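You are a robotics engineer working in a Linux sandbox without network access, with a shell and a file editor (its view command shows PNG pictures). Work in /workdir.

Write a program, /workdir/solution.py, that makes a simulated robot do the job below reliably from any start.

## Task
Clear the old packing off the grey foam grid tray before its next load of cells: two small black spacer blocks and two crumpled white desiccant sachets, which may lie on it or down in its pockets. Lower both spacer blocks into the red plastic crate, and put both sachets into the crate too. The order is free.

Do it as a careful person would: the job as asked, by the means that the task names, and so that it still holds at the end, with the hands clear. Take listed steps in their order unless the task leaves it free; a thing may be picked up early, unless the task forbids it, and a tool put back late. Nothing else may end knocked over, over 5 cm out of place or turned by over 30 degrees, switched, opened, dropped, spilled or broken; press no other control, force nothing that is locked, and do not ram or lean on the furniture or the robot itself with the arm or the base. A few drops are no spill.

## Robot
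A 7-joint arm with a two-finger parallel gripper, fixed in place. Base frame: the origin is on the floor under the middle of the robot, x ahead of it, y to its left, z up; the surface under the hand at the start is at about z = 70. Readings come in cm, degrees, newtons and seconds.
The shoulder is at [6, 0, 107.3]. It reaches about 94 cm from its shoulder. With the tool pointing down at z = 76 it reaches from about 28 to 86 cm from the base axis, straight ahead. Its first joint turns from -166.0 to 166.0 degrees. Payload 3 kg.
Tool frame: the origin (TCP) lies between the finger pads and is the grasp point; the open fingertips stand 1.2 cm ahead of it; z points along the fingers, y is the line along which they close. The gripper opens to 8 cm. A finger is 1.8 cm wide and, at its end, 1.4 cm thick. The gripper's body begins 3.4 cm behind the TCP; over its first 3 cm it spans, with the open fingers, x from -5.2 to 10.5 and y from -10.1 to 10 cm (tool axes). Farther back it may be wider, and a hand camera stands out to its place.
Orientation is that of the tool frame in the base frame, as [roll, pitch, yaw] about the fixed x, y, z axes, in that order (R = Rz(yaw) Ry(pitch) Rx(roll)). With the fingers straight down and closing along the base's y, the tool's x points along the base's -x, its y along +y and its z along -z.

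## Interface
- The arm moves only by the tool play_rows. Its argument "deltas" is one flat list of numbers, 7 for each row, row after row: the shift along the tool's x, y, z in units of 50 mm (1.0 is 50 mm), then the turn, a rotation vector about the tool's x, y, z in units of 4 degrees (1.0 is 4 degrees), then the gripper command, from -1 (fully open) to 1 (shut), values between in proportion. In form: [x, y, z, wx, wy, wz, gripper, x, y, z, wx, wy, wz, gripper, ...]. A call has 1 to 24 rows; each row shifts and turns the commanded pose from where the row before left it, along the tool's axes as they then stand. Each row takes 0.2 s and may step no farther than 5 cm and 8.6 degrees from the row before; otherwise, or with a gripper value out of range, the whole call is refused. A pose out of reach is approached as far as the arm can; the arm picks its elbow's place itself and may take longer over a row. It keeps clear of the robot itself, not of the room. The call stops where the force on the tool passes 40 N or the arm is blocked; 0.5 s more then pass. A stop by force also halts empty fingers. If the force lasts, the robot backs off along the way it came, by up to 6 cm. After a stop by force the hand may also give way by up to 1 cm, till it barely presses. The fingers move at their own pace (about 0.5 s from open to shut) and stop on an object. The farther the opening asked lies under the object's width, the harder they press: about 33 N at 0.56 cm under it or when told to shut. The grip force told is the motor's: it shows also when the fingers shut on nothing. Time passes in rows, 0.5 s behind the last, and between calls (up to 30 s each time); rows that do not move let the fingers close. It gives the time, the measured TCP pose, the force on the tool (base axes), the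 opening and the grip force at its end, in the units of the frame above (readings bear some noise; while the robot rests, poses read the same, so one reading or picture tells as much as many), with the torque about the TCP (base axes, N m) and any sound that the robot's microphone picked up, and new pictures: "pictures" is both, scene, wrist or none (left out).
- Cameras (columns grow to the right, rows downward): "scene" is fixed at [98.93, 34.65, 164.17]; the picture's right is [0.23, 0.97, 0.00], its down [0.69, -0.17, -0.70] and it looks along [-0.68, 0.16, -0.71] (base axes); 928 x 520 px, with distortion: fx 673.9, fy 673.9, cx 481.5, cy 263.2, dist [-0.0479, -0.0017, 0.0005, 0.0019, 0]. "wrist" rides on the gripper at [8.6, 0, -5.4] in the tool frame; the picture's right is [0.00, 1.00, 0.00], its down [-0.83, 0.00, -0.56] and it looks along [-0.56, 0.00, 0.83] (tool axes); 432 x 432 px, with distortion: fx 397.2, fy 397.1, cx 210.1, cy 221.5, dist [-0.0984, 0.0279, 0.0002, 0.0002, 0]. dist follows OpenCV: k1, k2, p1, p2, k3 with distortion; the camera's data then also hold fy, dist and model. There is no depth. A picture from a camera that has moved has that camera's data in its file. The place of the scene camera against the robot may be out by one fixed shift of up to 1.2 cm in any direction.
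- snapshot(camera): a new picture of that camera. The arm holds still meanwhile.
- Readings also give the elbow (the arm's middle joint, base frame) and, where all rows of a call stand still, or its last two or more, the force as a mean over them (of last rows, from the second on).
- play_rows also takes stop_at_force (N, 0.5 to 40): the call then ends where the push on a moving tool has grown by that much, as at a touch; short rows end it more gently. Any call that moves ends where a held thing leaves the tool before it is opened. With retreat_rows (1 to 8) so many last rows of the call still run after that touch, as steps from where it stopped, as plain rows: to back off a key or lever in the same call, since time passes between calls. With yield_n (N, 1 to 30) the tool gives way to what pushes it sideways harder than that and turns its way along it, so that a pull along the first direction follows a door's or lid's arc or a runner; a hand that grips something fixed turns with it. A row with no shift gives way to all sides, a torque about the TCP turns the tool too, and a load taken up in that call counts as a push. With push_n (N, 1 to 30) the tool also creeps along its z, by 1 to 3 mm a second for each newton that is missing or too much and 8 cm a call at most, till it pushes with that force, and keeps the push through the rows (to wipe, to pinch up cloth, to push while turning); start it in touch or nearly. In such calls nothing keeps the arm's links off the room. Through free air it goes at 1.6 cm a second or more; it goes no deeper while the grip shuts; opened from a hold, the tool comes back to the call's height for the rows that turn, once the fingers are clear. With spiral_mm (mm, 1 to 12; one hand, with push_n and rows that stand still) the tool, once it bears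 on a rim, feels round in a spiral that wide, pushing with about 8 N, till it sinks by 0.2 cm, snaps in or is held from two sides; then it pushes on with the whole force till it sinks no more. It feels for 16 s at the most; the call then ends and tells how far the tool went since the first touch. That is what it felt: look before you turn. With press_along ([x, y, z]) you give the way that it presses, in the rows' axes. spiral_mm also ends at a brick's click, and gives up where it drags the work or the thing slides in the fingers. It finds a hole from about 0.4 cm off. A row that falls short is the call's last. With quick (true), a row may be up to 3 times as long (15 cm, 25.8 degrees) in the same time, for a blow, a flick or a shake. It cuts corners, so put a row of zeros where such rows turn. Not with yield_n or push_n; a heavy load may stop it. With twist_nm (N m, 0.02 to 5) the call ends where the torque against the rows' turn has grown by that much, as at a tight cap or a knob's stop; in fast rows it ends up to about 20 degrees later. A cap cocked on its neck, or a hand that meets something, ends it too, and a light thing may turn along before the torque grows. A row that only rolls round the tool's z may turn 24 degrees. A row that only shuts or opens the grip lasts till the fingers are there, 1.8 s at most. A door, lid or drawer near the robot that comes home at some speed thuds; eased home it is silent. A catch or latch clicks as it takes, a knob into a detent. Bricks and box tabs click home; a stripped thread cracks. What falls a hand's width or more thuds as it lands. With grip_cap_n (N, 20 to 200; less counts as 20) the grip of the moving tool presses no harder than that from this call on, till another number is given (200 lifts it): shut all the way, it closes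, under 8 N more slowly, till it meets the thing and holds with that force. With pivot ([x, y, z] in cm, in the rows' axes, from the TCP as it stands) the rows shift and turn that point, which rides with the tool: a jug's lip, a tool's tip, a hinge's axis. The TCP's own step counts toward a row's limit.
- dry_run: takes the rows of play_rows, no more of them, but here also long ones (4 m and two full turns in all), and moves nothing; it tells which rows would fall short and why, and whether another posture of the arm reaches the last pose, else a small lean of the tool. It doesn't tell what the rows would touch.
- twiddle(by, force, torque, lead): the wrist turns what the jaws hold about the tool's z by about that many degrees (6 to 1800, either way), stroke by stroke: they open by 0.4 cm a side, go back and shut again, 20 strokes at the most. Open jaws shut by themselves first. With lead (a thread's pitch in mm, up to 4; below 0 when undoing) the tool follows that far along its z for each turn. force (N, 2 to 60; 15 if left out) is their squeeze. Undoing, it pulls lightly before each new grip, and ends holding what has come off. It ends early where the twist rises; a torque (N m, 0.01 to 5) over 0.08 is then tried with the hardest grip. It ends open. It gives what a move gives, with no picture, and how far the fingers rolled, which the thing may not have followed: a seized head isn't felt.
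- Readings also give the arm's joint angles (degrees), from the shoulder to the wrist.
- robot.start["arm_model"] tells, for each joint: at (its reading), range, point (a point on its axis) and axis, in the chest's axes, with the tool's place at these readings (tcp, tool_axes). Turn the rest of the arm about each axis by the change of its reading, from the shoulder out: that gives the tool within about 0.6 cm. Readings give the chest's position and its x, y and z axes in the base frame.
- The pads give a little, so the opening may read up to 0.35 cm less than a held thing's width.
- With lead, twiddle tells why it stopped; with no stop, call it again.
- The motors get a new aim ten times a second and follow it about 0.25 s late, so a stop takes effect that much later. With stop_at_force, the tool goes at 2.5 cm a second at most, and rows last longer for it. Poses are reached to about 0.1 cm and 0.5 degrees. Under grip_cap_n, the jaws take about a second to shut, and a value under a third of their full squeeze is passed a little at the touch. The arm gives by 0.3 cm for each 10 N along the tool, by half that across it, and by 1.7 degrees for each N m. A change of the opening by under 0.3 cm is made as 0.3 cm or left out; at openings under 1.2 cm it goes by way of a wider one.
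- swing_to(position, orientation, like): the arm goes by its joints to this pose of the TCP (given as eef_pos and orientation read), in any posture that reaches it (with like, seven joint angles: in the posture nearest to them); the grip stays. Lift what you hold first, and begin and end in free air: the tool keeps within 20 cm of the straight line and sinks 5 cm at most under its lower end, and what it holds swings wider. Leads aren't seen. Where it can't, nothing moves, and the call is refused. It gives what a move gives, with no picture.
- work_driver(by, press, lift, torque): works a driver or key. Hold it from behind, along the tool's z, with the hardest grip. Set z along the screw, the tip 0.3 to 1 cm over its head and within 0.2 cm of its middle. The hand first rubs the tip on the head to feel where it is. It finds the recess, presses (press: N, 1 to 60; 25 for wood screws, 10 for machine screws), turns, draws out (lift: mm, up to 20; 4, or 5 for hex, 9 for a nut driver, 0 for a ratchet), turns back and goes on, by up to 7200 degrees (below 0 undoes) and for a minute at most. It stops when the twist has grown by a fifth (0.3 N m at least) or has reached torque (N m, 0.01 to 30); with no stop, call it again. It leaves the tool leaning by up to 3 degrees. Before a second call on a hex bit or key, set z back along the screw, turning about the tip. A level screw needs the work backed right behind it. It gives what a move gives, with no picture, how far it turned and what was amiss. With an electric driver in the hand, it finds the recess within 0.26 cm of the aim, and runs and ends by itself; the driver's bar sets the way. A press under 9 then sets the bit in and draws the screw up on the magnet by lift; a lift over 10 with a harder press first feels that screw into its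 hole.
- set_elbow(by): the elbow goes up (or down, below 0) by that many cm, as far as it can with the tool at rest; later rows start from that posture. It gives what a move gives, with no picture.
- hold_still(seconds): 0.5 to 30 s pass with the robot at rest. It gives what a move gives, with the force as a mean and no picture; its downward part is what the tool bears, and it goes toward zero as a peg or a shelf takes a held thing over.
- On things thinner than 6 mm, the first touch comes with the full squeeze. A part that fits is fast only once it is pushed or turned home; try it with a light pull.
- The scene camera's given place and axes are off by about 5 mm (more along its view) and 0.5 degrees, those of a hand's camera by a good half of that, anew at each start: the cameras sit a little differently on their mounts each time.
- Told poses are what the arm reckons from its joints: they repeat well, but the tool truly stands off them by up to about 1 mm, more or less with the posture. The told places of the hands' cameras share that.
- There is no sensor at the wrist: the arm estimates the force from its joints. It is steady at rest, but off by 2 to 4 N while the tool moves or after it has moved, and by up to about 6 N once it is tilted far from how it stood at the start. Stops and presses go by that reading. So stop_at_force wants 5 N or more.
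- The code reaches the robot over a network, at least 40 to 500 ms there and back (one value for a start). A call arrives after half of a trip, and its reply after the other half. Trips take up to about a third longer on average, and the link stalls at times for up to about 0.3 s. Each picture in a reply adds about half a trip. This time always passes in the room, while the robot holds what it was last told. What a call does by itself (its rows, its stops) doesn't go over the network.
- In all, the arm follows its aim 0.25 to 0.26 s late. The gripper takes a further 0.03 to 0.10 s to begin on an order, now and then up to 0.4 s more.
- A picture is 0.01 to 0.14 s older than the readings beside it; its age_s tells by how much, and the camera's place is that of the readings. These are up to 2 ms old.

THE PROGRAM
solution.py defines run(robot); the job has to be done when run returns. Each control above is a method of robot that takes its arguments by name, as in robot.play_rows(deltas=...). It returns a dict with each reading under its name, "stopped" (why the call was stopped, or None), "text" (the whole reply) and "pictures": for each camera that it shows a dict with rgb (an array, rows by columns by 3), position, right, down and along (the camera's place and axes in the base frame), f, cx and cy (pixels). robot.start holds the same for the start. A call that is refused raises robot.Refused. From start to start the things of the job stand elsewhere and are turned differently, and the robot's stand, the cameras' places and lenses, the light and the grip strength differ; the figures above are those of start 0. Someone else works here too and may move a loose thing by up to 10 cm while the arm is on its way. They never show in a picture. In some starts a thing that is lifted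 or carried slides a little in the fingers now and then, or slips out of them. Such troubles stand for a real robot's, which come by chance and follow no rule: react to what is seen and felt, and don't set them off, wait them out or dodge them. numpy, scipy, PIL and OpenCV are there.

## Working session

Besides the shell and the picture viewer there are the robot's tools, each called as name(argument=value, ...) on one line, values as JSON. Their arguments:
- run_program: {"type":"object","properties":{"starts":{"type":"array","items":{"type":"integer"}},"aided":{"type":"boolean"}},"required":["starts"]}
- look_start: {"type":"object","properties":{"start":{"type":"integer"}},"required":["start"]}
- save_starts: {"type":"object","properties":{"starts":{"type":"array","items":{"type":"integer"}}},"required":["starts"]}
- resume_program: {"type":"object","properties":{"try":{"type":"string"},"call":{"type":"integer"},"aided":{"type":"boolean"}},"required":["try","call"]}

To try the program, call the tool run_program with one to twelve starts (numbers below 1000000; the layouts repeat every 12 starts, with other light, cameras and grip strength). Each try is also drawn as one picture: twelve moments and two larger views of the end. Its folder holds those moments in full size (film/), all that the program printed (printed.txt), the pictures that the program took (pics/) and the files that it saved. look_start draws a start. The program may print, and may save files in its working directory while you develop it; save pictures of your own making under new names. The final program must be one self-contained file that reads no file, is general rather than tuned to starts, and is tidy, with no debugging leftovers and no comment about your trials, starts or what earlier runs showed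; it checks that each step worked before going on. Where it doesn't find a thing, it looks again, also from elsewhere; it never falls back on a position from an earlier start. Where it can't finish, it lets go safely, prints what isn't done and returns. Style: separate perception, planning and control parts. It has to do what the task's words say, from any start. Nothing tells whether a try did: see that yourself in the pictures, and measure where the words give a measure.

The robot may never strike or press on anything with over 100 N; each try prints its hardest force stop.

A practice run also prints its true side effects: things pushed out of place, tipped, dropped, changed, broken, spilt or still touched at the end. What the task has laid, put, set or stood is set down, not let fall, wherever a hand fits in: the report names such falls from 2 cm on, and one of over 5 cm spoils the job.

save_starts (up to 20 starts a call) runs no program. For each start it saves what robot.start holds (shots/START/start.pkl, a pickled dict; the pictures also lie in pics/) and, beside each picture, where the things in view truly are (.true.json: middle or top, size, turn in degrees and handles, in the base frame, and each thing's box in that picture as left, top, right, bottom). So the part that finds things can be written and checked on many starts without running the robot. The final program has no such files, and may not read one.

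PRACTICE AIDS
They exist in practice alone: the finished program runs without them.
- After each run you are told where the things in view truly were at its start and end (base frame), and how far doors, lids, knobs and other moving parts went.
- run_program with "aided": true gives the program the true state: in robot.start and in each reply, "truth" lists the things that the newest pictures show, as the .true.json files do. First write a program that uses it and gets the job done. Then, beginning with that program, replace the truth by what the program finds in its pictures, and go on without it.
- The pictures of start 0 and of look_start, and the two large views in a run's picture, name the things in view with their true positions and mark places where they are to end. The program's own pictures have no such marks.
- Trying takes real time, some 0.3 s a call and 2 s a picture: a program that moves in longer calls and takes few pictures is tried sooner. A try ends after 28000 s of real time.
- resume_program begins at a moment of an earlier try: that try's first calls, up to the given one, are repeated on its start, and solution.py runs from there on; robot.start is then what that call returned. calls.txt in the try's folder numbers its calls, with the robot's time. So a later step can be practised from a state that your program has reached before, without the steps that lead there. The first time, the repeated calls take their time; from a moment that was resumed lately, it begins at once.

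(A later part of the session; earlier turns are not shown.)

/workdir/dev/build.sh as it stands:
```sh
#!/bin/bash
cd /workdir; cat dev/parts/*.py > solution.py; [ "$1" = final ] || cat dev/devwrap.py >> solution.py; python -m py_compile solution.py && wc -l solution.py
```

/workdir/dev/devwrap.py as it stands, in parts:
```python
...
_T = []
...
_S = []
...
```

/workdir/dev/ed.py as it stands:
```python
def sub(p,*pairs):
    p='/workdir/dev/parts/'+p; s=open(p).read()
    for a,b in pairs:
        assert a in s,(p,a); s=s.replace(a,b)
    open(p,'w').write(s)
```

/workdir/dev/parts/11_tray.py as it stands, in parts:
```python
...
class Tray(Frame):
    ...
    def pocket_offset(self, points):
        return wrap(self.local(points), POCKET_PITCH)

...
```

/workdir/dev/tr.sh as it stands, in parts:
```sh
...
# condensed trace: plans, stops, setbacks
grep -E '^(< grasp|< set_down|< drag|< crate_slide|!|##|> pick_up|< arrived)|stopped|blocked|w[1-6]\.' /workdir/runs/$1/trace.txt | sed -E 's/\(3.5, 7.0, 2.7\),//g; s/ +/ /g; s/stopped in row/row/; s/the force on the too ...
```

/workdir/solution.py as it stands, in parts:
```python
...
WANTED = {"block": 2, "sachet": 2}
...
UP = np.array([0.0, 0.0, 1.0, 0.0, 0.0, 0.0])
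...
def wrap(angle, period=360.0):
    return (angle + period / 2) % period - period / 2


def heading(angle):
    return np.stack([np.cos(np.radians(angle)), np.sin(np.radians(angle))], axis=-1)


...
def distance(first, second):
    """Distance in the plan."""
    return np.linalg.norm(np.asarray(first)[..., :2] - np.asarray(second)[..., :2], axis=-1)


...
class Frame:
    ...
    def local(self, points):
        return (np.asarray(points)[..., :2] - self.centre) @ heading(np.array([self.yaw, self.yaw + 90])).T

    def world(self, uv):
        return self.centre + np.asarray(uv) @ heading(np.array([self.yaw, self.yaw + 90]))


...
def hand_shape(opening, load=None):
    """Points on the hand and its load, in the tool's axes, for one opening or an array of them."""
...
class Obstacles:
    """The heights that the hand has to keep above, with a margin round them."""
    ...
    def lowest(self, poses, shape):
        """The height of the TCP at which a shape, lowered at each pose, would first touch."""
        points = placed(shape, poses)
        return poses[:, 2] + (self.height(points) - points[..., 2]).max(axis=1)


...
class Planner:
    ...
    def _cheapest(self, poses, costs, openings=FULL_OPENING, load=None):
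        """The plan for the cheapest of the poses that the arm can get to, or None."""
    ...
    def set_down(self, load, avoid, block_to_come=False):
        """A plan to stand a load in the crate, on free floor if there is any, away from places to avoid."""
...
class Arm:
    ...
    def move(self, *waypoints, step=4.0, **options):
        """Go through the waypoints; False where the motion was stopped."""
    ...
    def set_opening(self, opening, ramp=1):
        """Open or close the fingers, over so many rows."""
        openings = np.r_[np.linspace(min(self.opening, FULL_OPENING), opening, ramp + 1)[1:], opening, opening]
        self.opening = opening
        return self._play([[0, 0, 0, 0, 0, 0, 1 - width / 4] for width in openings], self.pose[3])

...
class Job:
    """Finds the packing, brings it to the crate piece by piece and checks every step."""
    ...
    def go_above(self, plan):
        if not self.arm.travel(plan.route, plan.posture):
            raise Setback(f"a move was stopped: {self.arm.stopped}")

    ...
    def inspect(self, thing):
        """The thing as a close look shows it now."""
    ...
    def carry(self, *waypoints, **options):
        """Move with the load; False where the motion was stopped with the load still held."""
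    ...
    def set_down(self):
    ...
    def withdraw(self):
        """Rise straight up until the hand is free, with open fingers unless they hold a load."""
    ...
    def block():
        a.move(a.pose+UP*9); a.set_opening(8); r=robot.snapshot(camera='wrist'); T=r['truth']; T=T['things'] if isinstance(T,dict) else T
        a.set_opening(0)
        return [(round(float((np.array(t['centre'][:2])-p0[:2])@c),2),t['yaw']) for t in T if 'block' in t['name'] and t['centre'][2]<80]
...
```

```bash
cd /workdir; cat > dev/devpush.py <<'EOF'

# ---- practice only: shove each block toward its pocket's end first, to exercise the drag
_plain_pick = Job.pick_up
_pushed = []
def _push_pick(self, thing):
    tray = self.site.tray
    if thing.kind == 'block' and len(_pushed) < 2 and not any(distance(c, thing.centre) < 8 for c in _pushed) and thing.top < tray.top:
        thing = self.inspect(thing)
        _pushed.append(thing.centre)
        rng = np.random.default_rng(int(self.start['pictures']['scene']['f'] * 1000) + len(_pushed))
        off = tray.pocket_offset(thing.centre)
        side = rng.choice([-1, 1]) if abs(off[1]) < 1 else np.sign(off[1])
        d = heading(tray.yaw + 90) * side
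        lat = heading(tray.yaw) * rng.uniform(-0.9, 0.9)
        poses = np.array([[*(thing.centre - d * 5.4 + lat), thing.top + 0.3, tray.yaw + t, 0, 0] for t in (0, 180)])
        stroke = np.r_[d * (0.5 + rng.uniform(4.0, 5.6) - side * off[1]), 0, 0, 0, 0]
        others = Obstacles(self.site, [o for o in self.site.things if o is not thing], 0.15)
        low = np.max([others.lowest(poses + k * stroke, hand_shape(0.0)) for k in (0, .5, 1)], axis=0)
        poses = poses[low < poses[:, 2]]
        plan = self.planner._cheapest(poses, np.zeros(len(poses)), 0.0)
        if plan is not None:
            self.go_above(plan); self.arm.set_opening(0.0)
            self.arm.move(plan.goal + UP * 5, step=2); self.arm.move(plan.goal, step=.4, stop_at_force=8)
            self.arm.move(self.arm.pose + stroke, step=.4, stop_at_force=8)
            self.arm.move(self.arm.pose - stroke * .1)
            self.withdraw()
            _S.append('PUSH'); _T.append(f'## PUSH {np.round(stroke[:2],1)}')
        else:
            _S.append('NOPUSH')
    return _plain_pick(self, thing)
Job.pick_up = _push_pick
_plain_drag = Job.drag
def _log_drag(self, block):
    r = _plain_drag(self, block)
    _S.append(f"drag{np.round(self.site.tray.pocket_offset(block.centre),1)}y{wrap(block.yaw-self.site.tray.yaw,180):.0f}{'' if r else 'NONE'}")
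    return r
Job.drag = _log_drag
_plain_missing = Job.missing
WANTED['sachet'] = 0
EOF
cat > dev/push.sh <<'EOF'
#!/bin/bash
cd /workdir; dev/build.sh >/dev/null; cat dev/devpush.py >> solution.py; python -m py_compile solution.py && wc -l solution.py
EOF
chmod +x dev/push.sh; dev/push.sh; cat dev/parts/11_tray.py | sed -n 1,50p
```

```text
1651 solution.py
@dataclass(frozen=True, eq=False)
class Tray(Frame):
    """The grid of pockets, centred on one of them, and the height of the foam's top."""
    top: float

    def pocket_index(self, points):
        return np.round(self.local(points) / POCKET_PITCH)

    def pocket_offset(self, points):
        return wrap(self.local(points), POCKET_PITCH)

    def in_pocket(self, points, margin=0.0):
        return np.all(np.abs(self.pocket_offset(points)) < POCKET / 2 - margin, axis=-1)

    def height(self, points, margin=0.0):
        return self.top - POCKET_DEPTH * self.in_pocket(points, margin)


def find_tray(cloud):
    """The tray from the two levels and the period of its pockets, or None."""
    points = cloud.points[cloud.valid & ~is_red(cloud.colours)][::7]
    levels = TABLE_HEIGHT + TRAY_THICKNESS + np.arange(-5.0, 5.0, 0.1)
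    counts = [np.sum(np.abs(points[:, 2] - level) < 0.4) for level in levels]
    top = points[np.abs(points[:, 2] - levels[np.argmax(counts)]) < 0.8]
    if len(top) < 500:
        return None
    level = float(np.median(top[:, 2]))
    floor = points[np.abs(points[:, 2] - level + POCKET_DEPTH) < 0.8]
    if len(floor) < 200:
        return None

    def candidate(yaw):
        frame = Frame(floor[:, :2].mean(axis=0), yaw)
        waves = [np.exp(2j * np.pi * frame.local(part) / POCKET_PITCH).mean(axis=0) for part in (floor, top)]
        return Tray(frame.world(np.angle(waves[0] - waves[1]) / (2 * np.pi) * POCKET_PITCH), yaw, level)

    def agreement(tray):
        return tray.in_pocket(floor).mean() - tray.in_pocket(top).mean()

    tray = max((candidate(yaw) for yaw in np.arange(-90.0, 90.0, 1.5)), key=agreement)
    tray = max((Tray(tray.world(step[:2]), tray.yaw + step[2], level)
                for step in combinations(np.arange(-1.5, 1.6, 0.3), np.arange(-2, 2.1, 0.4), (-1.5, 0, 1.5))),
               key=agreement)
    return tray if agreement(tray) > 0.6 else None


def find_rims(tray, views, around):
    """Points on the pockets' rims around a place, as rows of x, y and the tray's axis that crosses the rim."""
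    offsets = np.arange(-1.4, 1.41, 0.05)
    home, rims = tray.pocket_index(around), []
```

run_program(starts=[0,1,2,6,9,11], aided=true)

```text
start 0: the program ran to its end; ended at 273 s after 154 calls; force stops 0; side effects: none; picture: runs/038_start0/film.png
truly, at the start (base frame, cm): spacer block middle [19.0, 60.7, 75.7], turned 45.0 degrees; reject crate top [47.4, 75.0, 81.3], turned 135.0 degrees; spacer block middle [48.5, 31.2, 75.7], turned 45.0 degrees; desiccant sachet middle [32.7, 37.9, 82.2], turned 45.0 degrees; desiccant sachet middle [4.3, 65.9, 82.9], turned 45.0 degrees
truly, at the end (base frame, cm): spacer block middle [47.6, 65.4, 85.3], turned 45.0 degrees; reject crate top [47.2, 75.1, 81.3], turned 135.0 degrees; spacer block middle [47.2, 65.3, 82.6], turned 45.0 degrees; desiccant sachet middle [32.5, 38.1, 82.2], turned 45.0 degrees; desiccant sachet middle [4.2, 66.0, 82.9], turned 45.0 degrees; reject crate middle [47.2, 75.1, 88.6], turned 135.0 degrees; foam grid tray middle [49.8, 91.6, 75.0], turned 45.0 degrees
2x PUSH; 1x drag[0.1 4.5]y-0; 1x drag[ 0.2 -4.1]y-0; 1x Done: both spacer blocks and both sachets are

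start 1: the program ran to its end; ended at 257 s after 146 calls; force stops 0; side effects: none; picture: runs/038_start1/film.png
truly, at the start (base frame, cm): spacer block middle [26.8, 33.8, 75.7], turned 45.0 degrees; reject crate top [55.2, 48.1, 81.3], turned 135.0 degrees; spacer block middle [56.3, 4.3, 75.7], turned 45.0 degrees; desiccant sachet middle [40.4, 11.0, 82.2], turned 45.0 degrees; desiccant sachet middle [12.1, 39.0, 82.9], turned 45.0 degrees
truly, at the end (base frame, cm): spacer block middle [65.1, 40.7, 82.6], turned -45.0 degrees; reject crate top [55.1, 48.1, 81.3], turned 135.0 degrees; spacer block middle [55.5, 57.6, 82.6], turned 45.0 degrees; desiccant sachet middle [40.4, 11.0, 82.2], turned 45.0 degrees; desiccant sachet middle [12.1, 39.0, 82.9], turned 45.0 degrees; reject crate middle [55.1, 48.1, 88.6], turned 135.0 degrees
2x NOPUSH; 1x a block slipped out of the fingers; 1x a block was moved; 1x Done: both spacer blocks and both sachets are

start 2: the program ran to its end; ended at 276 s after 145 calls; force stops 0; side effects: none; picture: runs/038_start2/film.png
truly, at the start (base frame, cm): spacer block middle [27.3, 45.4, 75.7], turned 45.0 degrees; reject crate top [55.6, 59.6, 81.3], turned 135.0 degrees; spacer block middle [56.7, 15.9, 75.7], turned 45.0 degrees; desiccant sachet middle [40.9, 22.5, 82.2], turned 45.0 degrees; desiccant sachet middle [12.6, 50.5, 82.9], turned 45.0 degrees
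truly, at the end (base frame, cm): spacer block middle [46.2, 59.6, 82.6], turned 44.0 degrees; reject crate top [55.5, 59.8, 81.3], turned 135.0 degrees; spacer block middle [62.7, 49.8, 82.6], turned -45.0 degrees; desiccant sachet middle [40.7, 22.8, 82.2], turned 45.0 degrees; desiccant sachet middle [12.5, 50.6, 82.9], turned 45.0 degrees; reject crate middle [55.5, 59.8, 88.6], turned 135.0 degrees; foam grid tray middle [58.1, 76.3, 75.0], turned 45.0 degrees
2x PUSH; 1x drag[0.2 5. ]y-0; 1x drag[-0.3  2.8]y3; 1x Done: both spacer blocks and both sachets are

start 6: the program ran to its end; ended at 234 s after 124 calls; force stops 0; side effects: none; picture: runs/038_start6/film.png
truly, at the start (base frame, cm): spacer block middle [20.6, 34.8, 75.7], turned 45.0 degrees; reject crate top [49.0, 49.0, 81.3], turned 135.0 degrees; spacer block middle [50.1, 5.3, 75.7], turned 45.0 degrees; desiccant sachet middle [34.3, 11.9, 82.2], turned 45.0 degrees; desiccant sachet middle [6.0, 39.9, 82.9], turned 45.0 degrees
truly, at the end (base frame, cm): spacer block middle [39.5, 48.8, 82.6], turned 45.0 degrees; reject crate top [48.9, 49.1, 81.3], turned 135.0 degrees; spacer block middle [58.8, 48.9, 82.6], turned 45.0 degrees; desiccant sachet middle [34.2, 12.1, 82.2], turned 45.0 degrees; desiccant sachet middle [5.9, 40.0, 82.9], turned 45.0 degrees; reject crate middle [48.9, 49.1, 88.6], turned 135.0 degrees; foam grid tray middle [51.5, 65.6, 75.0], turned 45.0 degrees
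1x NOPUSH; 1x PUSH; 1x drag[0.1 4.1]y-0; 1x Done: both spacer blocks and both sachets are

start 9: the program ran to its end; ended at 275 s after 144 calls; force stops 0; side effects: none; picture: runs/038_start9/film.png
truly, at the start (base frame, cm): spacer block middle [24.2, 55.5, 75.7], turned 45.0 degrees; reject crate top [52.5, 69.8, 81.3], turned 135.0 degrees; spacer block middle [53.6, 26.1, 75.7], turned 45.0 degrees; desiccant sachet middle [37.8, 32.7, 82.2], turned 45.0 degrees; desiccant sachet middle [9.5, 60.7, 82.9], turned 45.0 degrees
truly, at the end (base frame, cm): spacer block middle [44.5, 68.2, 82.6], turned 44.0 degrees; reject crate top [52.4, 69.9, 81.3], turned 135.0 degrees; spacer block middle [52.7, 60.3, 82.6], turned 45.0 degrees; desiccant sachet middle [37.7, 32.8, 82.2], turned 45.0 degrees; desiccant sachet middle [9.4, 60.8, 82.9], turned 45.0 degrees; reject crate middle [52.4, 69.9, 88.6], turned 135.0 degrees
2x PUSH; 1x drag[-0.  5.]y-0; 1x drag[ 0.1 -4.1]y-0; 1x Done: both spacer blocks and both sachets are

start 11: the program ran to its end; ended at 280 s after 146 calls; force stops 0; side effects: none; picture: runs/038_start11/film.png
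truly, at the start (base frame, cm): spacer block middle [40.6, 10.0, 75.7], turned 0.0 degrees; reject crate top [70.7, 0.0, 81.3], turned 90.0 degrees; spacer block middle [40.6, -31.7, 75.7], turned 0.0 degrees; desiccant sachet middle [34.1, -15.8, 82.2], turned 0.0 degrees; desiccant sachet middle [33.8, 24.0, 82.9], turned 0.0 degrees; reject crate middle [70.7, 0.0, 88.6], turned 90.0 degrees
truly, at the end (base frame, cm): spacer block middle [68.9, 11.5, 82.6], turned -89.0 degrees; reject crate top [70.7, 0.1, 81.3], turned 90.0 degrees; spacer block middle [74.7, -0.8, 82.6], turned 7.0 degrees; desiccant sachet middle [34.1, -15.7, 82.2], turned 0.0 degrees; desiccant sachet middle [33.8, 24.1, 82.9], turned 0.0 degrees; reject crate middle [70.7, 0.1, 88.6], turned 90.0 degrees; foam grid tray middle [84.2, 10.0, 75.0], turned 0.0 degrees
2x PUSH; 1x drag[0.3 4.9]y0; 1x a block slipped out of the fingers; 1x drag[-0.   4.3]y3; 1x Done: both spacer blocks and both sachets are
```

```bash
cd /workdir; for s in 0 2 9; do echo "== $s"; grep -A14 -E '^< drag = Plan' runs/038_start$s/trace.txt | grep -E '^(< drag = Plan|   [0-9])' | sed -E 's/stopped in row/row/; s/the force on the tool changed.*/TOUCH/; s/\{.stop_at_force.: /{/' | cut -c1-130; grep -E '^> pick_up|^< grasp' runs/038_start$s/trace.txt | cut -c1-100; done
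```

```text
== 0
< drag = Plan([ 44.6  33.6  78.5 135.   -5.    6. ],0.0,z 105.0[ 4.3 -4.6]) 
   54 t80.6 n4  [50.21, 30.15, 105.01] [-135.  -19.] w8.0 F[0.2, -0.9, -2.5] 
   55 t84.0 n0  [44.67, 33.56, 104.98] [135.  -5.] w8.0 F[-1.6, -0.7, -1.1] 
   56 t85.6 n3  [44.67, 33.55, 104.97] [135.  -5.] w0.0 F[-1.4, -0.6, -1.4] 
   57 t88.6 n12  [44.57, 33.44, 82.52] [135.  -5.] w0.0 F[-0.7, -0.8, 0.6] 
   58 t91.1 n9 {7} [44.57, 33.65, 79.17] [135.  -5.] w0.0 F[-0.8, -1.1, 0.8] 
   59 t94.0 n18 {5} [44.66, 33.55, 78.53] [135.  -5.] w0.0 F[0.3, -1.4, 1.0] row 12: TOUCH
   60 t95.8 n6  [44.7, 33.63, 78.41] [135.  -5.] w0.0 F[-0.8, -2.5, 5.3] 
   61 t99.0 n13 {20} [48.97, 29.06, 78.43] [135.  -5.] w0.0 F[-1.1, 1.6, 3.6] 
   62 t100.3 n3  [48.87, 29.02, 83.73] [135.  -5.] w0.0 F[-0.6, -2.2, -2.3] 
   63 t102.0 n3  [48.88, 29.03, 83.74] [135.  -5.] w7.97 F[-0.8, -2.4, -2.0] 
   64 t103.8 n6  [48.88, 28.98, 105.03] [135.  -5.] w7.97 F[0.3, 0.2, -1.5] 
   65 t105.5 n0  [46.85, 36.29, 104.93] [120. -24.] w7.97 F[1.6, -1.9, -2.4] 
< drag = Plan([ 22.6  56.3  78.5 225.1   5.   -6. ],0.0,z 105.0[-4.2  3.9]) 
   110 t189.3 n4  [19.46, 58.62, 105.06] [-135.  -24.] w7.97 F[0.6, -1.8, -2.4] 
   111 t190.9 n0  [22.68, 56.25, 104.95] [-135.    5.] w7.97 F[0.6, -0.2, -2.5] 
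   112 t192.5 n3  [22.63, 56.25, 104.95] [-135.    5.] w0.0 F[0.5, -0.4, -2.0] 
   113 t195.5 n12  [22.53, 56.26, 82.56] [-135.    5.] w0.0 F[-0.1, -1.3, -1.7] 
   114 t197.9 n9 {7} [22.63, 56.24, 79.23] [-135.    5.] w0.0 F[0.6, 0.0, -1.6] 
   115 t200.7 n19 {5} [22.64, 56.19, 78.52] [-135.    5.] w0.0 F[0.1, -0.6, 0.5] row 11: TOUCH
   116 t202.6 n6  [22.67, 56.23, 78.45] [-135.    5.] w0.0 F[-0.6, -2.3, 7.8] 
   117 t205.6 n12 {20} [18.55, 60.05, 78.45] [-135.    5.] w0.0 F[3.2, -3.4, 6.6] 
   118 t206.8 n3  [18.6, 60.07, 83.5] [-135.    5.] w0.0 F[0.3, 0.3, -1.2] 
   119 t208.4 n3  [18.58, 60.1, 83.51] [-135.    5.] w7.96 F[0.7, -0.2, -0.8] 
   120 t210.3 n6  [18.57, 60.02, 105.01] [-135.    5.] w7.96 F[-0.3, 1.2, -3.0] 
   121 t212.9 n0  [21.59, 60.04, 105.01] [165. -24.] w7.96 F[-0.4, -3.0, -1.3] 
> pick_up(Block([48.5 31.3],45,(3.5, 7.0, 2.7),74.4,0.81))
< grasp = None 
> pick_up(Block([45.6 34.4],45,(3.5, 7.0, 2.7),74.4,0.74))
< grasp = Plan([ 49.7  30.5  76.9 225.    0.    0. ],8.0,z 104.6) 
> pick_up(Block([18.9 60.9],45,(3.5, 7.0, 2.7),74.4,0.79))
< grasp = None 
> pick_up(Block([22.1 57.8],45,(3.5, 7.0, 2.7),74.4,0.69))
< grasp = Plan([ 18.8  61.1  76.9 225.5   0.    0. ],8.0,z 104.6) 
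== 2
< drag = Plan([52.9 20.8 78.4 45.1  5.   6. ],0.0,z 104.9[ 4.7 -5.1]) 
   54 t89.3 n4  [55.77, 18.19, 104.84] [ 45. -24.] w8.01 F[0.1, -0.1, -3.1] 
   55 t90.9 n0  [52.88, 20.76, 104.92] [45.  5.] w8.01 F[0.6, 0.3, -1.9] 
   56 t92.6 n3  [52.87, 20.8, 104.88] [45.  5.] w0.0 F[0.4, 0.3, -2.0] 
   57 t95.7 n12  [53.04, 20.72, 82.48] [45.  5.] w0.0 F[1.6, 0.0, 0.4] 
   58 t98.1 n9 {7} [52.8, 20.83, 79.05] [45.  5.] w0.0 F[1.3, 1.9, -0.7] 
   59 t100.8 n18 {5} [52.89, 20.85, 78.47] [45.  5.] w0.0 F[0.4, 0.6, -0.1] row 10: TOUCH
   60 t102.8 n6  [52.89, 20.79, 78.34] [45.  4.] w0.0 F[-3.6, 0.4, 9.0] 
   61 t106.2 n14 {20} [57.72, 15.78, 78.34] [45.  4.] w0.0 F[-0.8, 1.6, 7.1] 
   62 t107.5 n3  [57.61, 15.76, 83.34] [45.  5.] w0.0 F[-0.1, 1.3, -0.8] 
   63 t109.2 n3  [57.61, 15.78, 83.34] [45.  5.] w8.01 F[-0.1, 1.4, -0.6] 
   64 t111.1 n6  [57.59, 15.75, 104.86] [45.  4.] w8.01 F[0.8, 0.7, -3.1] 
   65 t113.0 n0  [55.24, 20.07, 104.89] [120. -19.] w8.01 F[-1.0, 0.3, -1.3] 
< drag = Plan([ 22.6  50.2  78.4 225.1  -5.   -6. ],0.0,z 104.9[ 3.  -2.5]) 
   111 t205.2 n4  [27.73, 43.14, 104.86] [-135.  -24.] w7.97 F[0.0, 1.7, -1.3] 
   112 t206.7 n0  [22.54, 50.13, 104.81] [-135.   -5.] w7.97 F[-0.7, -0.6, -0.8] 
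   113 t208.3 n3  [22.63, 50.17, 104.84] [-135.   -5.] w0.0 F[0.8, 0.1, -0.9] 
   114 t211.4 n12  [22.61, 50.28, 82.4] [-135.   -5.] w0.0 F[0.0, 0.9, -1.3] 
   115 t213.9 n9 {7} [22.67, 50.1, 79.03] [-135.   -5.] w0.0 F[-0.3, 0.5, 0.4] 
   116 t216.8 n18 {5} [22.59, 50.12, 78.43] [-135.   -5.] w0.0 F[-0.8, 0.4, 0.7] row 11: TOUCH
   117 t218.7 n6  [22.6, 50.09, 78.35] [-135.   -5.] w0.0 F[-2.6, -3.6, 12.4] 
   118 t221.0 n8 {20} [25.56, 47.83, 78.35] [-135.   -5.] w0.0 F[-4.2, 3.5, 7.1] 
   119 t222.4 n3  [25.62, 47.72, 83.32] [-135.   -5.] w0.0 F[0.3, 1.3, -1.7] 
   120 t224.0 n3  [25.63, 47.72, 83.33] [-135.   -5.] w8.01 F[0.5, 1.2, -1.5] 
   121 t226.1 n6  [25.62, 47.68, 104.93] [-135.   -5.] w8.01 F[-0.2, 1.7, -0.4] 
   122 t227.6 n0  [22.71, 46.37, 104.85] [-105.  -24.] w8.01 F[0.2, 2.2, 0.1] 
> pick_up(Block([56.5 15.9],46,(3.5, 7.0, 2.7),74.3,0.78))
< grasp = None 
> pick_up(Block([53.2 19.3],45,(3.5, 7.0, 2.7),74.3,0.73))
< grasp = Plan([57.6 15.  76.8 44.5  0.   0. ],8.0,z 104.5) 
> pick_up(Block([27.1 45.3],45,(3.5, 7.0, 2.7),74.3,0.77))
< grasp = None 
> pick_up(Block([24.9 46.9],48,(3.5, 7.0, 2.7),74.3,0.75))
< grasp = Plan([ 27.6  45.   76.8 228.2   0.    0. ],8.0,z 104.5) 
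== 9
< drag = Plan([ 49.3  28.7  78.4 135.2  -5.    6. ],0.0,z 104.8[ 4.9 -4.9]) 
   54 t86.8 n4  [53.8, 23.77, 104.8] [-150.  -24.] w8.0 F[0.1, -1.0, 1.7] 
   55 t89.9 n0  [49.31, 28.69, 104.84] [135.  -5.] w8.0 F[0.4, -0.3, 0.1] 
   56 t91.6 n3  [49.31, 28.69, 104.83] [135.  -5.] w0.0 F[0.2, -0.2, 0.1] 
   57 t94.7 n12  [49.28, 28.65, 82.36] [135.  -5.] w0.0 F[1.2, 1.8, 0.4] 
   58 t97.3 n9 {7} [49.25, 28.68, 79.08] [135.  -5.] w0.0 F[2.0, 0.9, 1.1] 
   59 t100.3 n19 {5} [49.25, 28.71, 78.49] [135.  -5.] w0.0 F[0.6, 1.0, 1.1] row 11: TOUCH
   60 t102.2 n6  [49.26, 28.73, 78.39] [135.  -5.] w0.0 F[-0.9, -0.1, 7.0] 
   61 t105.7 n14 {20} [54.19, 23.95, 78.4] [135.  -5.] w0.0 F[0.4, 1.0, 7.7] 
   62 t107.0 n3  [54.14, 23.89, 83.56] [135.  -5.] w0.0 F[0.4, 1.1, 0.0] 
   63 t108.8 n3  [54.16, 23.89, 83.55] [135.  -5.] w7.96 F[0.5, 1.1, 0.2] 
   64 t110.7 n6  [54.12, 24.03, 104.82] [135.  -5.] w7.96 F[0.2, -1.6, 0.0] 
   65 t112.4 n0  [52.22, 30.22, 104.9] [120. -19.] w7.96 F[1.4, 0.5, 0.9] 
< drag = Plan([ 27.6  51.   78.4 225.2   5.   -6. ],0.0,z 104.8[-4.1  4. ]) 
   110 t202.6 n4  [24.75, 53.38, 104.85] [-135.  -24.] w7.94 F[1.0, 0.9, 1.4] 
   111 t204.2 n0  [27.57, 51.02, 104.85] [-135.    5.] w7.94 F[1.4, -0.4, 0.8] 
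   112 t206.0 n3  [27.58, 51.02, 104.84] [-135.    5.] w0.0 F[2.1, 0.3, 1.3] 
   113 t209.1 n12  [27.73, 50.94, 82.4] [-135.    5.] w0.0 F[2.1, 0.1, -1.6] 
   114 t211.6 n9 {7} [27.59, 51.07, 78.96] [-135.    5.] w0.0 F[0.7, 2.0, 0.5] 
   115 t214.4 n18 {5} [27.53, 51.0, 78.5] [-135.    5.] w0.0 F[-0.5, 0.9, 1.3] row 10: TOUCH
   116 t216.3 n6  [27.56, 51.03, 78.38] [-135.    5.] w0.0 F[0.3, -2.9, 10.0] 
   117 t219.7 n12 {20} [23.76, 54.71, 78.4] [-135.    5.] w0.0 F[0.5, 0.0, 6.8] row 12: TOUCH
   118 t221.0 n3  [23.74, 54.6, 83.35] [-135.    5.] w0.0 F[1.8, 1.6, -0.3] 
   119 t222.7 n3  [23.76, 54.63, 83.37] [-135.    5.] w7.99 F[1.8, 1.7, -0.1] 
   120 t224.7 n6  [23.75, 54.6, 104.81] [-135.    5.] w7.99 F[2.2, 1.0, -1.6] 
   121 t227.5 n0  [26.62, 54.86, 104.83] [165. -24.] w7.99 F[1.4, 0.1, 2.0] 
> pick_up(Block([53.7 26.1],45,(3.5, 7.0, 2.7),74.3,0.78))
< grasp = None 
> pick_up(Block([50.3 29.5],45,(3.5, 7.0, 2.7),74.3,0.76))
< grasp = Plan([ 54.7  25.3  76.8 225.    0.    0. ],8.0,z 104.4) 
> pick_up(Block([24.1 55.6],45,(3.5, 7.0, 2.7),74.3,0.83))
< grasp = None 
> pick_up(Block([27.1 52.6],45,(3.5, 7.0, 2.7),74.3,0.75))
< grasp = Plan([ 23.9  56.   76.8 225.8   0.    0. ],8.0,z 104.5) 
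```

```bash
cd /workdir; cat dev/ed.py; python - <<'EOF'
import sys; sys.path.insert(0,'dev')
from ed import sub
sub('21_plan',('(0.6, 1.0, 1.4)','(0.6, 0.9, 1.2)'))
EOF
cat > dev/devcol.py <<'EOF'

# ---- practice only: let the first block fall right beside the crate, to exercise the recovery
_plain_set_down = Job.set_down
_dropped = []
def _col_set_down(self):
    if self.load.kind == 'block' and not _dropped:
        _dropped.append(1)
        rng = np.random.default_rng(int(self.start['pictures']['scene']['f'] * 1000))
        plan = self.planner.set_down(self.load, [])
        crate = self.site.crate
        self.carry(plan.route[0])
        side = crate.side(self.arm.pose[:2])
        uv = crate.local(self.arm.pose); uv[0] = np.sign(uv[0]) * rng.uniform(17.0, 19.5); uv[1] = np.clip(uv[1], -14, 14) + rng.uniform(-3, 3)
        goal = self.arm.pose.copy(); goal[:2] = crate.world(uv); goal[3] += rng.uniform(-15, 15)
        self.carry(goal)
        self.arm.set_opening(8.0); self.arm.set_opening(0.0)
        _S.append(f"DROP {np.round(uv,1)}"); _T.append(f"## DROP {np.round(uv,1)}")
        self.carry(goal + UP * 0.2)
    return _plain_set_down(self)
Job.set_down = _col_set_down
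_plain_drag = Job.drag
def _log_drag(self, block):
    r = _plain_drag(self, block)
    _S.append(f"drag{np.round(self.site.crate.local(block.centre),1)}y{wrap(block.yaw-self.site.tray.yaw,180):.0f}z{block.top:.0f}{'' if r else 'NONE'}")
    return r
Job.drag = _log_drag
_plain_slide = Job.slide_crate
def _log_slide(self, block):
    r = _plain_slide(self, block)
    _S.append(f"slide{'' if r else 'NONE'}")
    return r
Job.slide_crate = _log_slide
EOF
cat > dev/col.sh <<'EOF'
#!/bin/bash
cd /workdir; dev/build.sh >/dev/null; cat dev/devcol.py >> solution.py; python -m py_compile solution.py && wc -l solution.py
EOF
chmod +x dev/col.sh; dev/col.sh; cat dev/parts/12_crate.py
```

```text
def sub(p,*pairs):
    p='/workdir/dev/parts/'+p; s=open(p).read()
    for a,b in pairs:
        assert a in s,(p,a); s=s.replace(a,b)
    open(p,'w').write(s)
1644 solution.py
@dataclass(frozen=True, eq=False)
class Crate(Frame):
    """The crate, with its short side along the first axis, and the height that it stands at."""
    base: float

    @property
    def floor(self):
        return self.base + CRATE_FLOOR

    @property
    def rim(self):
        return self.base + CRATE_HEIGHT

    def covers(self, points, margin=0.0):
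        return np.all(np.abs(self.local(points)) < CRATE_OUTER / 2 + margin, axis=-1)

    def holds(self, points, margin=0.0):
        return np.all(np.abs(self.local(points)) < CRATE_INNER / 2 - margin, axis=-1)

    def side(self, place):
        """The outward normal, in the crate's axes, of the wall that a place lies beyond."""
        offset = self.local(place)
        return np.sign(offset) * (np.arange(2) == np.argmax(np.abs(offset) - CRATE_OUTER / 2))

    def outside(self, points, eye):
        """How far points on the rim's level lie outside the crate's outline as seen from the eye."""
        corners = combinations((-0.5, 0.5), (-0.5, 0.5))
        foot = self.world(corners * (CRATE_OUTER - 2.0))
        foot = eye[:2] + (foot - eye[:2]) * (eye[2] - self.rim) / (eye[2] - self.base)
        sides = ConvexHull(np.vstack([self.world(corners * CRATE_OUTER), foot])).equations
        return (points[:, :2] @ sides[:, :2].T + sides[:, 2]).max(axis=1)


def is_red(colours):
    red, green, blue = np.moveaxis(np.asarray(colours, np.float32), -1, 0)
    return (red > 1.65 * green + 4) & (red > 1.5 * blue + 4) & (green < 1.6 * blue + 6)


def red_outline(view):
    """The pixels on the convex outline of the largest red patch, or None."""
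    mask = is_red(cv2.GaussianBlur(view.rgb, (0, 0), 0.8))
    labels, count = ndimage.label(ndimage.binary_opening(mask, iterations=1), np.ones((3, 3)))
    sizes = np.bincount(labels.ravel())[1:]
    if count == 0 or sizes.max() < 1500:
        return None
    contour = max(cv2.findContours(np.uint8(labels == 1 + sizes.argmax()), cv2.RETR_EXTERNAL, cv2.CHAIN_APPROX_NONE)[0], key=len)
    pixels = contour[::3, 0].astype(float)
    sides = ConvexHull(contour[:, 0]).equations
    on_hull = (pixels @ sides[:, :2].T + sides[:, 2]).max(axis=1) > -4
    inside = np.all((pixels > 3) & (pixels < np.array(mask.shape[::-1]) - 4), axis=1)
    return pixels[on_hull & inside]


def fit_crate(views, base, guess=None, in_hand=True):
    """The crate whose outline matches the red in the views, or None."""
    seen = []
    for view in views:
        pixels = red_outline(view)
        if pixels is not None and len(pixels) > 10 and view.position[2] > base + CRATE_HEIGHT + 5:
            points = view.on_level(pixels, base + CRATE_HEIGHT)
            seen.append((points[view.shows(points)] if in_hand else points, view.position))
    if sum(len(points) for points, _ in seen) < 40:
        return None
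    if guess is None:
        middle = seen[0][0][:, :2]
        starts = [np.r_[(middle.min(axis=0) + middle.max(axis=0)) / 2, yaw] for yaw in range(-90, 90, 20)]
    else:
        starts = [np.r_[guess.centre, guess.yaw]]

    def misfit(unknown, start):
        crate = Crate(unknown[:2], unknown[2], base)
        return np.concatenate([crate.outside(points, eye) for points, eye in seen] + [0.1 * (unknown - start)])

    fits = []
    for start in starts:
        unknown = start
        for scale in (2.0, 0.3):
            fit = optimize.least_squares(misfit, unknown, args=(start,), loss="cauchy", f_scale=scale)
            unknown = fit.x
        fits.append(fit)
    best = min(fits, key=lambda fit: fit.cost)
    return Crate(best.x[:2], best.x[2], base) if np.mean(np.abs(best.fun) < 1.0) > 0.5 else None


def moved_crate(view, crate):
    """The crate where a fixed camera shows it now, or None if it stands where that camera showed it before."""
    now = fit_crate([view], crate.base, crate, in_hand=False)
    if now is None or (distance(now.centre, crate.centre) < 1.5 and abs(now.yaw - crate.yaw) < 5.0):
        return None
    beyond = crate.outside(view.on_level(red_outline(view), crate.rim), view.position)
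    return now if np.mean(beyond > 1.5) > 0.12 else None

Traceback (most recent call last):
  File "<stdin>", line 3, in <module>
  File "/workdir/dev/ed.py", line 2, in sub
    p='/workdir/dev/parts/'+p; s=open(p).read()
                                 ~~~~^^^
FileNotFoundError: [Errno 2] No such file or directory: '/workdir/dev/parts/21_plan'
```

```bash
cd /workdir; sed -i 's/(0.6, 1.0, 1.4)/(0.6, 0.9, 1.2)/' dev/parts/21_plan.py; dev/col.sh
```

```text
1644 solution.py
```

run_program(starts=[0,1,2,4,6,9,10,11], aided=true)

```text
start 0: the program ran to its end; ended at 590 s after 326 calls; force stops 0; side effects: sachet was dropped, not set down; desiccant sachet was let fall 5 cm into its place; picture: runs/039_start0/film.png
truly, at the start (base frame, cm): spacer block middle [19.0, 60.7, 75.7], turned 45.0 degrees; reject crate top [47.4, 75.0, 81.3], turned 135.0 degrees; spacer block middle [48.5, 31.2, 75.7], turned 45.0 degrees; desiccant sachet middle [32.7, 37.9, 82.2], turned 45.0 degrees; desiccant sachet middle [4.3, 65.9, 82.9], turned 45.0 degrees
truly, at the end (base frame, cm): spacer block middle [49.8, 67.5, 85.3], turned -135.0 degrees; reject crate top [49.0, 77.0, 81.3], turned 135.0 degrees; spacer block middle [49.3, 67.3, 82.6], turned 45.0 degrees; desiccant sachet middle [49.8, 78.6, 84.8], turned 125.0 degrees; desiccant sachet middle [42.4, 83.7, 86.3], turned 140.0 degrees; reject crate middle [49.0, 77.0, 88.6], turned 135.0 degrees; foam grid tray middle [49.8, 91.6, 75.0], turned 45.0 degrees
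1x a block was moved; 1x drag[-29.6  13. ]y0z77; 1x DROP [-19.   11.5]; 3x a block slipped out of the fingers; 1x drag[-18.9  11.9]y-6z77NONE; 2x no room to grasp a block; 1x drag[-18.9  11.9]y-4z77NONE; 1x drag[-18.9  11.9]y-5z77NONE; 1x slide; 1x Done: both spacer blocks and both sachets are

start 1: the program ran to its end; ended at 496 s after 257 calls; force stops 0; side effects: none; picture: runs/039_start1/film.png
truly, at the start (base frame, cm): spacer block middle [26.8, 33.8, 75.7], turned 45.0 degrees; reject crate top [55.2, 48.1, 81.3], turned 135.0 degrees; spacer block middle [56.3, 4.3, 75.7], turned 45.0 degrees; desiccant sachet middle [40.4, 11.0, 82.2], turned 45.0 degrees; desiccant sachet middle [12.1, 39.0, 82.9], turned 45.0 degrees
truly, at the end (base frame, cm): spacer block middle [57.1, 39.9, 82.6], turned 45.0 degrees; reject crate top [56.7, 49.7, 81.3], turned 135.0 degrees; spacer block middle [67.1, 49.9, 82.6], turned 45.0 degrees; desiccant sachet middle [56.8, 58.8, 85.6], turned 131.0 degrees; desiccant sachet middle [47.6, 49.0, 86.2], turned 142.0 degrees; reject crate middle [56.7, 49.7, 88.6], turned 135.0 degrees; foam grid tray middle [57.6, 64.7, 75.0], turned 45.0 degrees
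1x DROP [-18.7 -12.6]; 2x a block slipped out of the fingers; 2x drag[-18.6 -12.6]y2z77NONE; 2x no room to grasp a block; 1x drag[-18.6 -12.6]y3z77NONE; 1x a block is not where it was seen; 1x slide; 1x Done: both spacer blocks and both sachets are

start 2: the program ran to its end; ended at 466 s after 241 calls; force stops 0; side effects: none; picture: runs/039_start2/film.png
truly, at the start (base frame, cm): spacer block middle [27.3, 45.4, 75.7], turned 45.0 degrees; reject crate top [55.6, 59.6, 81.3], turned 135.0 degrees; spacer block middle [56.7, 15.9, 75.7], turned 45.0 degrees; desiccant sachet middle [40.9, 22.5, 82.2], turned 45.0 degrees; desiccant sachet middle [12.6, 50.5, 82.9], turned 45.0 degrees
truly, at the end (base frame, cm): spacer block middle [64.4, 51.3, 82.6], turned -46.0 degrees; reject crate top [57.1, 61.2, 81.3], turned 135.0 degrees; spacer block middle [47.6, 68.3, 82.6], turned 134.0 degrees; desiccant sachet middle [60.8, 67.7, 85.6], turned 134.0 degrees; desiccant sachet middle [49.6, 59.6, 86.3], turned 145.0 degrees; reject crate middle [57.1, 61.2, 88.6], turned 135.0 degrees
1x DROP [-18.7  13. ]; 1x a block slipped out of the fingers; 2x drag[-18.5  13.1]y-2z77NONE; 2x no room to grasp a block; 1x drag[-18.5  12.9]y-2z77NONE; 1x slide; 1x drag[-20.8  13.2]y-2z77; 1x a block was moved; 1x Done: both spacer blocks and both sachets are

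start 4: the program ran to its end; ended at 429 s after 209 calls; force stops 0; side effects: none; picture: runs/039_start4/film.png
truly, at the start (base frame, cm): spacer block middle [22.5, 50.1, 75.7], turned 45.0 degrees; reject crate top [50.9, 64.3, 81.3], turned 135.0 degrees; spacer block middle [52.0, 20.6, 75.7], turned 45.0 degrees; desiccant sachet middle [36.2, 27.3, 82.2], turned 45.0 degrees; desiccant sachet middle [7.9, 55.3, 82.9], turned 45.0 degrees
truly, at the end (base frame, cm): spacer block middle [42.4, 65.4, 82.6], turned -135.0 degrees; reject crate top [52.6, 66.1, 81.3], turned 135.0 degrees; spacer block middle [52.9, 56.4, 82.6], turned 45.0 degrees; desiccant sachet middle [60.6, 68.7, 85.6], turned 128.0 degrees; desiccant sachet middle [60.7, 57.9, 86.3], turned -128.0 degrees; reject crate middle [52.6, 66.1, 88.6], turned 135.0 degrees; foam grid tray middle [53.3, 81.0, 75.0], turned 45.0 degrees
1x DROP [-18.   11.1]; 1x a block slipped out of the fingers; 1x drag[-18.   11.2]y5z77NONE; 1x no room to grasp a block; 1x drag[-18.   11.3]y4z77NONE; 1x slide; 1x Done: both spacer blocks and both sachets are

start 6: the program ran to its end; ended at 561 s after 276 calls; force stops 0; side effects: none; picture: runs/039_start6/film.png
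truly, at the start (base frame, cm): spacer block middle [20.6, 34.8, 75.7], turned 45.0 degrees; reject crate top [49.0, 49.0, 81.3], turned 135.0 degrees; spacer block middle [50.1, 5.3, 75.7], turned 45.0 degrees; desiccant sachet middle [34.3, 11.9, 82.2], turned 45.0 degrees; desiccant sachet middle [6.0, 39.9, 82.9], turned 45.0 degrees
truly, at the end (base frame, cm): spacer block middle [50.2, 40.2, 82.6], turned 45.0 degrees; reject crate top [50.5, 50.6, 81.3], turned 135.0 degrees; spacer block middle [41.0, 57.3, 82.6], turned 129.0 degrees; desiccant sachet middle [60.3, 51.7, 84.8], turned -42.0 degrees; desiccant sachet middle [57.8, 41.5, 86.2], turned -123.0 degrees; reject crate middle [50.5, 50.6, 88.6], turned 135.0 degrees; foam grid tray middle [51.4, 65.7, 75.0], turned 45.0 degrees
1x DROP [-19.  -13.5]; 2x a block slipped out of the fingers; 2x drag[-18.8 -13.6]y-10z77NONE; 2x no room to grasp a block; 1x drag[-18.7 -13.4]y-10z77NONE; 1x slide; 1x drag[-21.  -13.4]y-10z77; 1x a block was moved; 1x Done: both spacer blocks and both sachets are

start 9: the program ran to its end; ended at 474 s after 237 calls; force stops 0; side effects: desiccant sachet was let fall 3 cm into its place; picture: runs/039_start9/film.png
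truly, at the start (base frame, cm): spacer block middle [24.2, 55.5, 75.7], turned 45.0 degrees; reject crate top [52.5, 69.8, 81.3], turned 135.0 degrees; spacer block middle [53.6, 26.1, 75.7], turned 45.0 degrees; desiccant sachet middle [37.8, 32.7, 82.2], turned 45.0 degrees; desiccant sachet middle [9.5, 60.7, 82.9], turned 45.0 degrees
truly, at the end (base frame, cm): spacer block middle [52.9, 60.9, 85.3], turned -135.0 degrees; reject crate top [53.9, 71.8, 81.3], turned 135.0 degrees; spacer block middle [54.2, 62.0, 82.6], turned 46.0 degrees; desiccant sachet middle [63.1, 70.1, 85.6], turned -47.0 degrees; desiccant sachet middle [53.8, 70.5, 84.6], turned 51.0 degrees; reject crate middle [53.9, 71.8, 88.6], turned 135.0 degrees
1x a block was moved; 1x drag[-28.5  14.2]y-4z77; 1x DROP [-17.5   7.4]; 1x a block slipped out of the fingers; 2x drag[-18.6   7.7]y-6z77NONE; 1x no room to grasp a block; 1x slide; 1x Done: both spacer blocks and both sachets are

start 10: the program ran to its end; ended at 414 s after 215 calls; force stops 0; side effects: none; picture: runs/039_start10/film.png
truly, at the start (base frame, cm): spacer block middle [29.6, 36.0, 75.7], turned 45.0 degrees; reject crate top [58.0, 50.2, 81.3], turned 135.0 degrees; spacer block middle [59.1, 6.5, 75.7], turned 45.0 degrees; desiccant sachet middle [43.3, 13.1, 82.2], turned 45.0 degrees; desiccant sachet middle [14.9, 41.1, 82.9], turned 45.0 degrees
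truly, at the end (base frame, cm): spacer block middle [50.3, 51.7, 82.6], turned 45.0 degrees; reject crate top [59.6, 51.8, 81.3], turned 135.0 degrees; spacer block middle [52.4, 61.8, 82.6], turned 135.0 degrees; desiccant sachet middle [67.3, 41.2, 85.6], turned -136.0 degrees; desiccant sachet middle [57.8, 44.3, 86.2], turned 143.0 degrees; reject crate middle [59.6, 51.8, 88.6], turned 135.0 degrees; foam grid tray middle [60.4, 66.9, 75.0], turned 45.0 degrees
1x DROP [-18.7 -12.7]; 1x a block slipped out of the fingers; 2x drag[-18.6 -12.6]y8z77NONE; 2x no room to grasp a block; 1x drag[-18.5 -12.6]y8z77NONE; 1x slide; 1x Done: both spacer blocks and both sachets are

start 11: the program ran to its end; ended at 571 s after 263 calls; force stops 0; side effects: none; picture: runs/039_start11/film.png
truly, at the start (base frame, cm): spacer block middle [40.6, 10.0, 75.7], turned 0.0 degrees; reject crate top [70.7, 0.0, 81.3], turned 90.0 degrees; spacer block middle [40.6, -31.7, 75.7], turned 0.0 degrees; desiccant sachet middle [34.1, -15.8, 82.2], turned 0.0 degrees; desiccant sachet middle [33.8, 24.0, 82.9], turned 0.0 degrees; reject crate middle [70.7, 0.0, 88.6], turned 90.0 degrees
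truly, at the end (base frame, cm): spacer block middle [66.1, -7.2, 82.6], turned 0.0 degrees; reject crate top [73.0, 0.1, 81.3], turned 90.0 degrees; spacer block middle [79.7, -7.1, 82.6], turned 0.0 degrees; desiccant sachet middle [79.6, 6.4, 85.6], turned 91.0 degrees; desiccant sachet middle [65.5, 12.6, 84.6], turned -17.0 degrees; reject crate middle [73.0, 0.1, 88.6], turned 90.0 degrees; foam grid tray middle [84.2, 10.1, 75.0], turned 0.0 degrees
1x DROP [-17.8 -15. ]; 1x a block slipped out of the fingers; 1x drag[-17.9 -15. ]y7z77NONE; 2x no room to grasp a block; 1x drag[-17.8 -15. ]y6z77NONE; 1x drag[-17.8 -14.9]y3z77NONE; 1x slide; 10x a move was stopped: the arm fell short; 1x drag[-20.1 -15.2]y6z77; 1x Done: both spacer blocks and both sachets are
```

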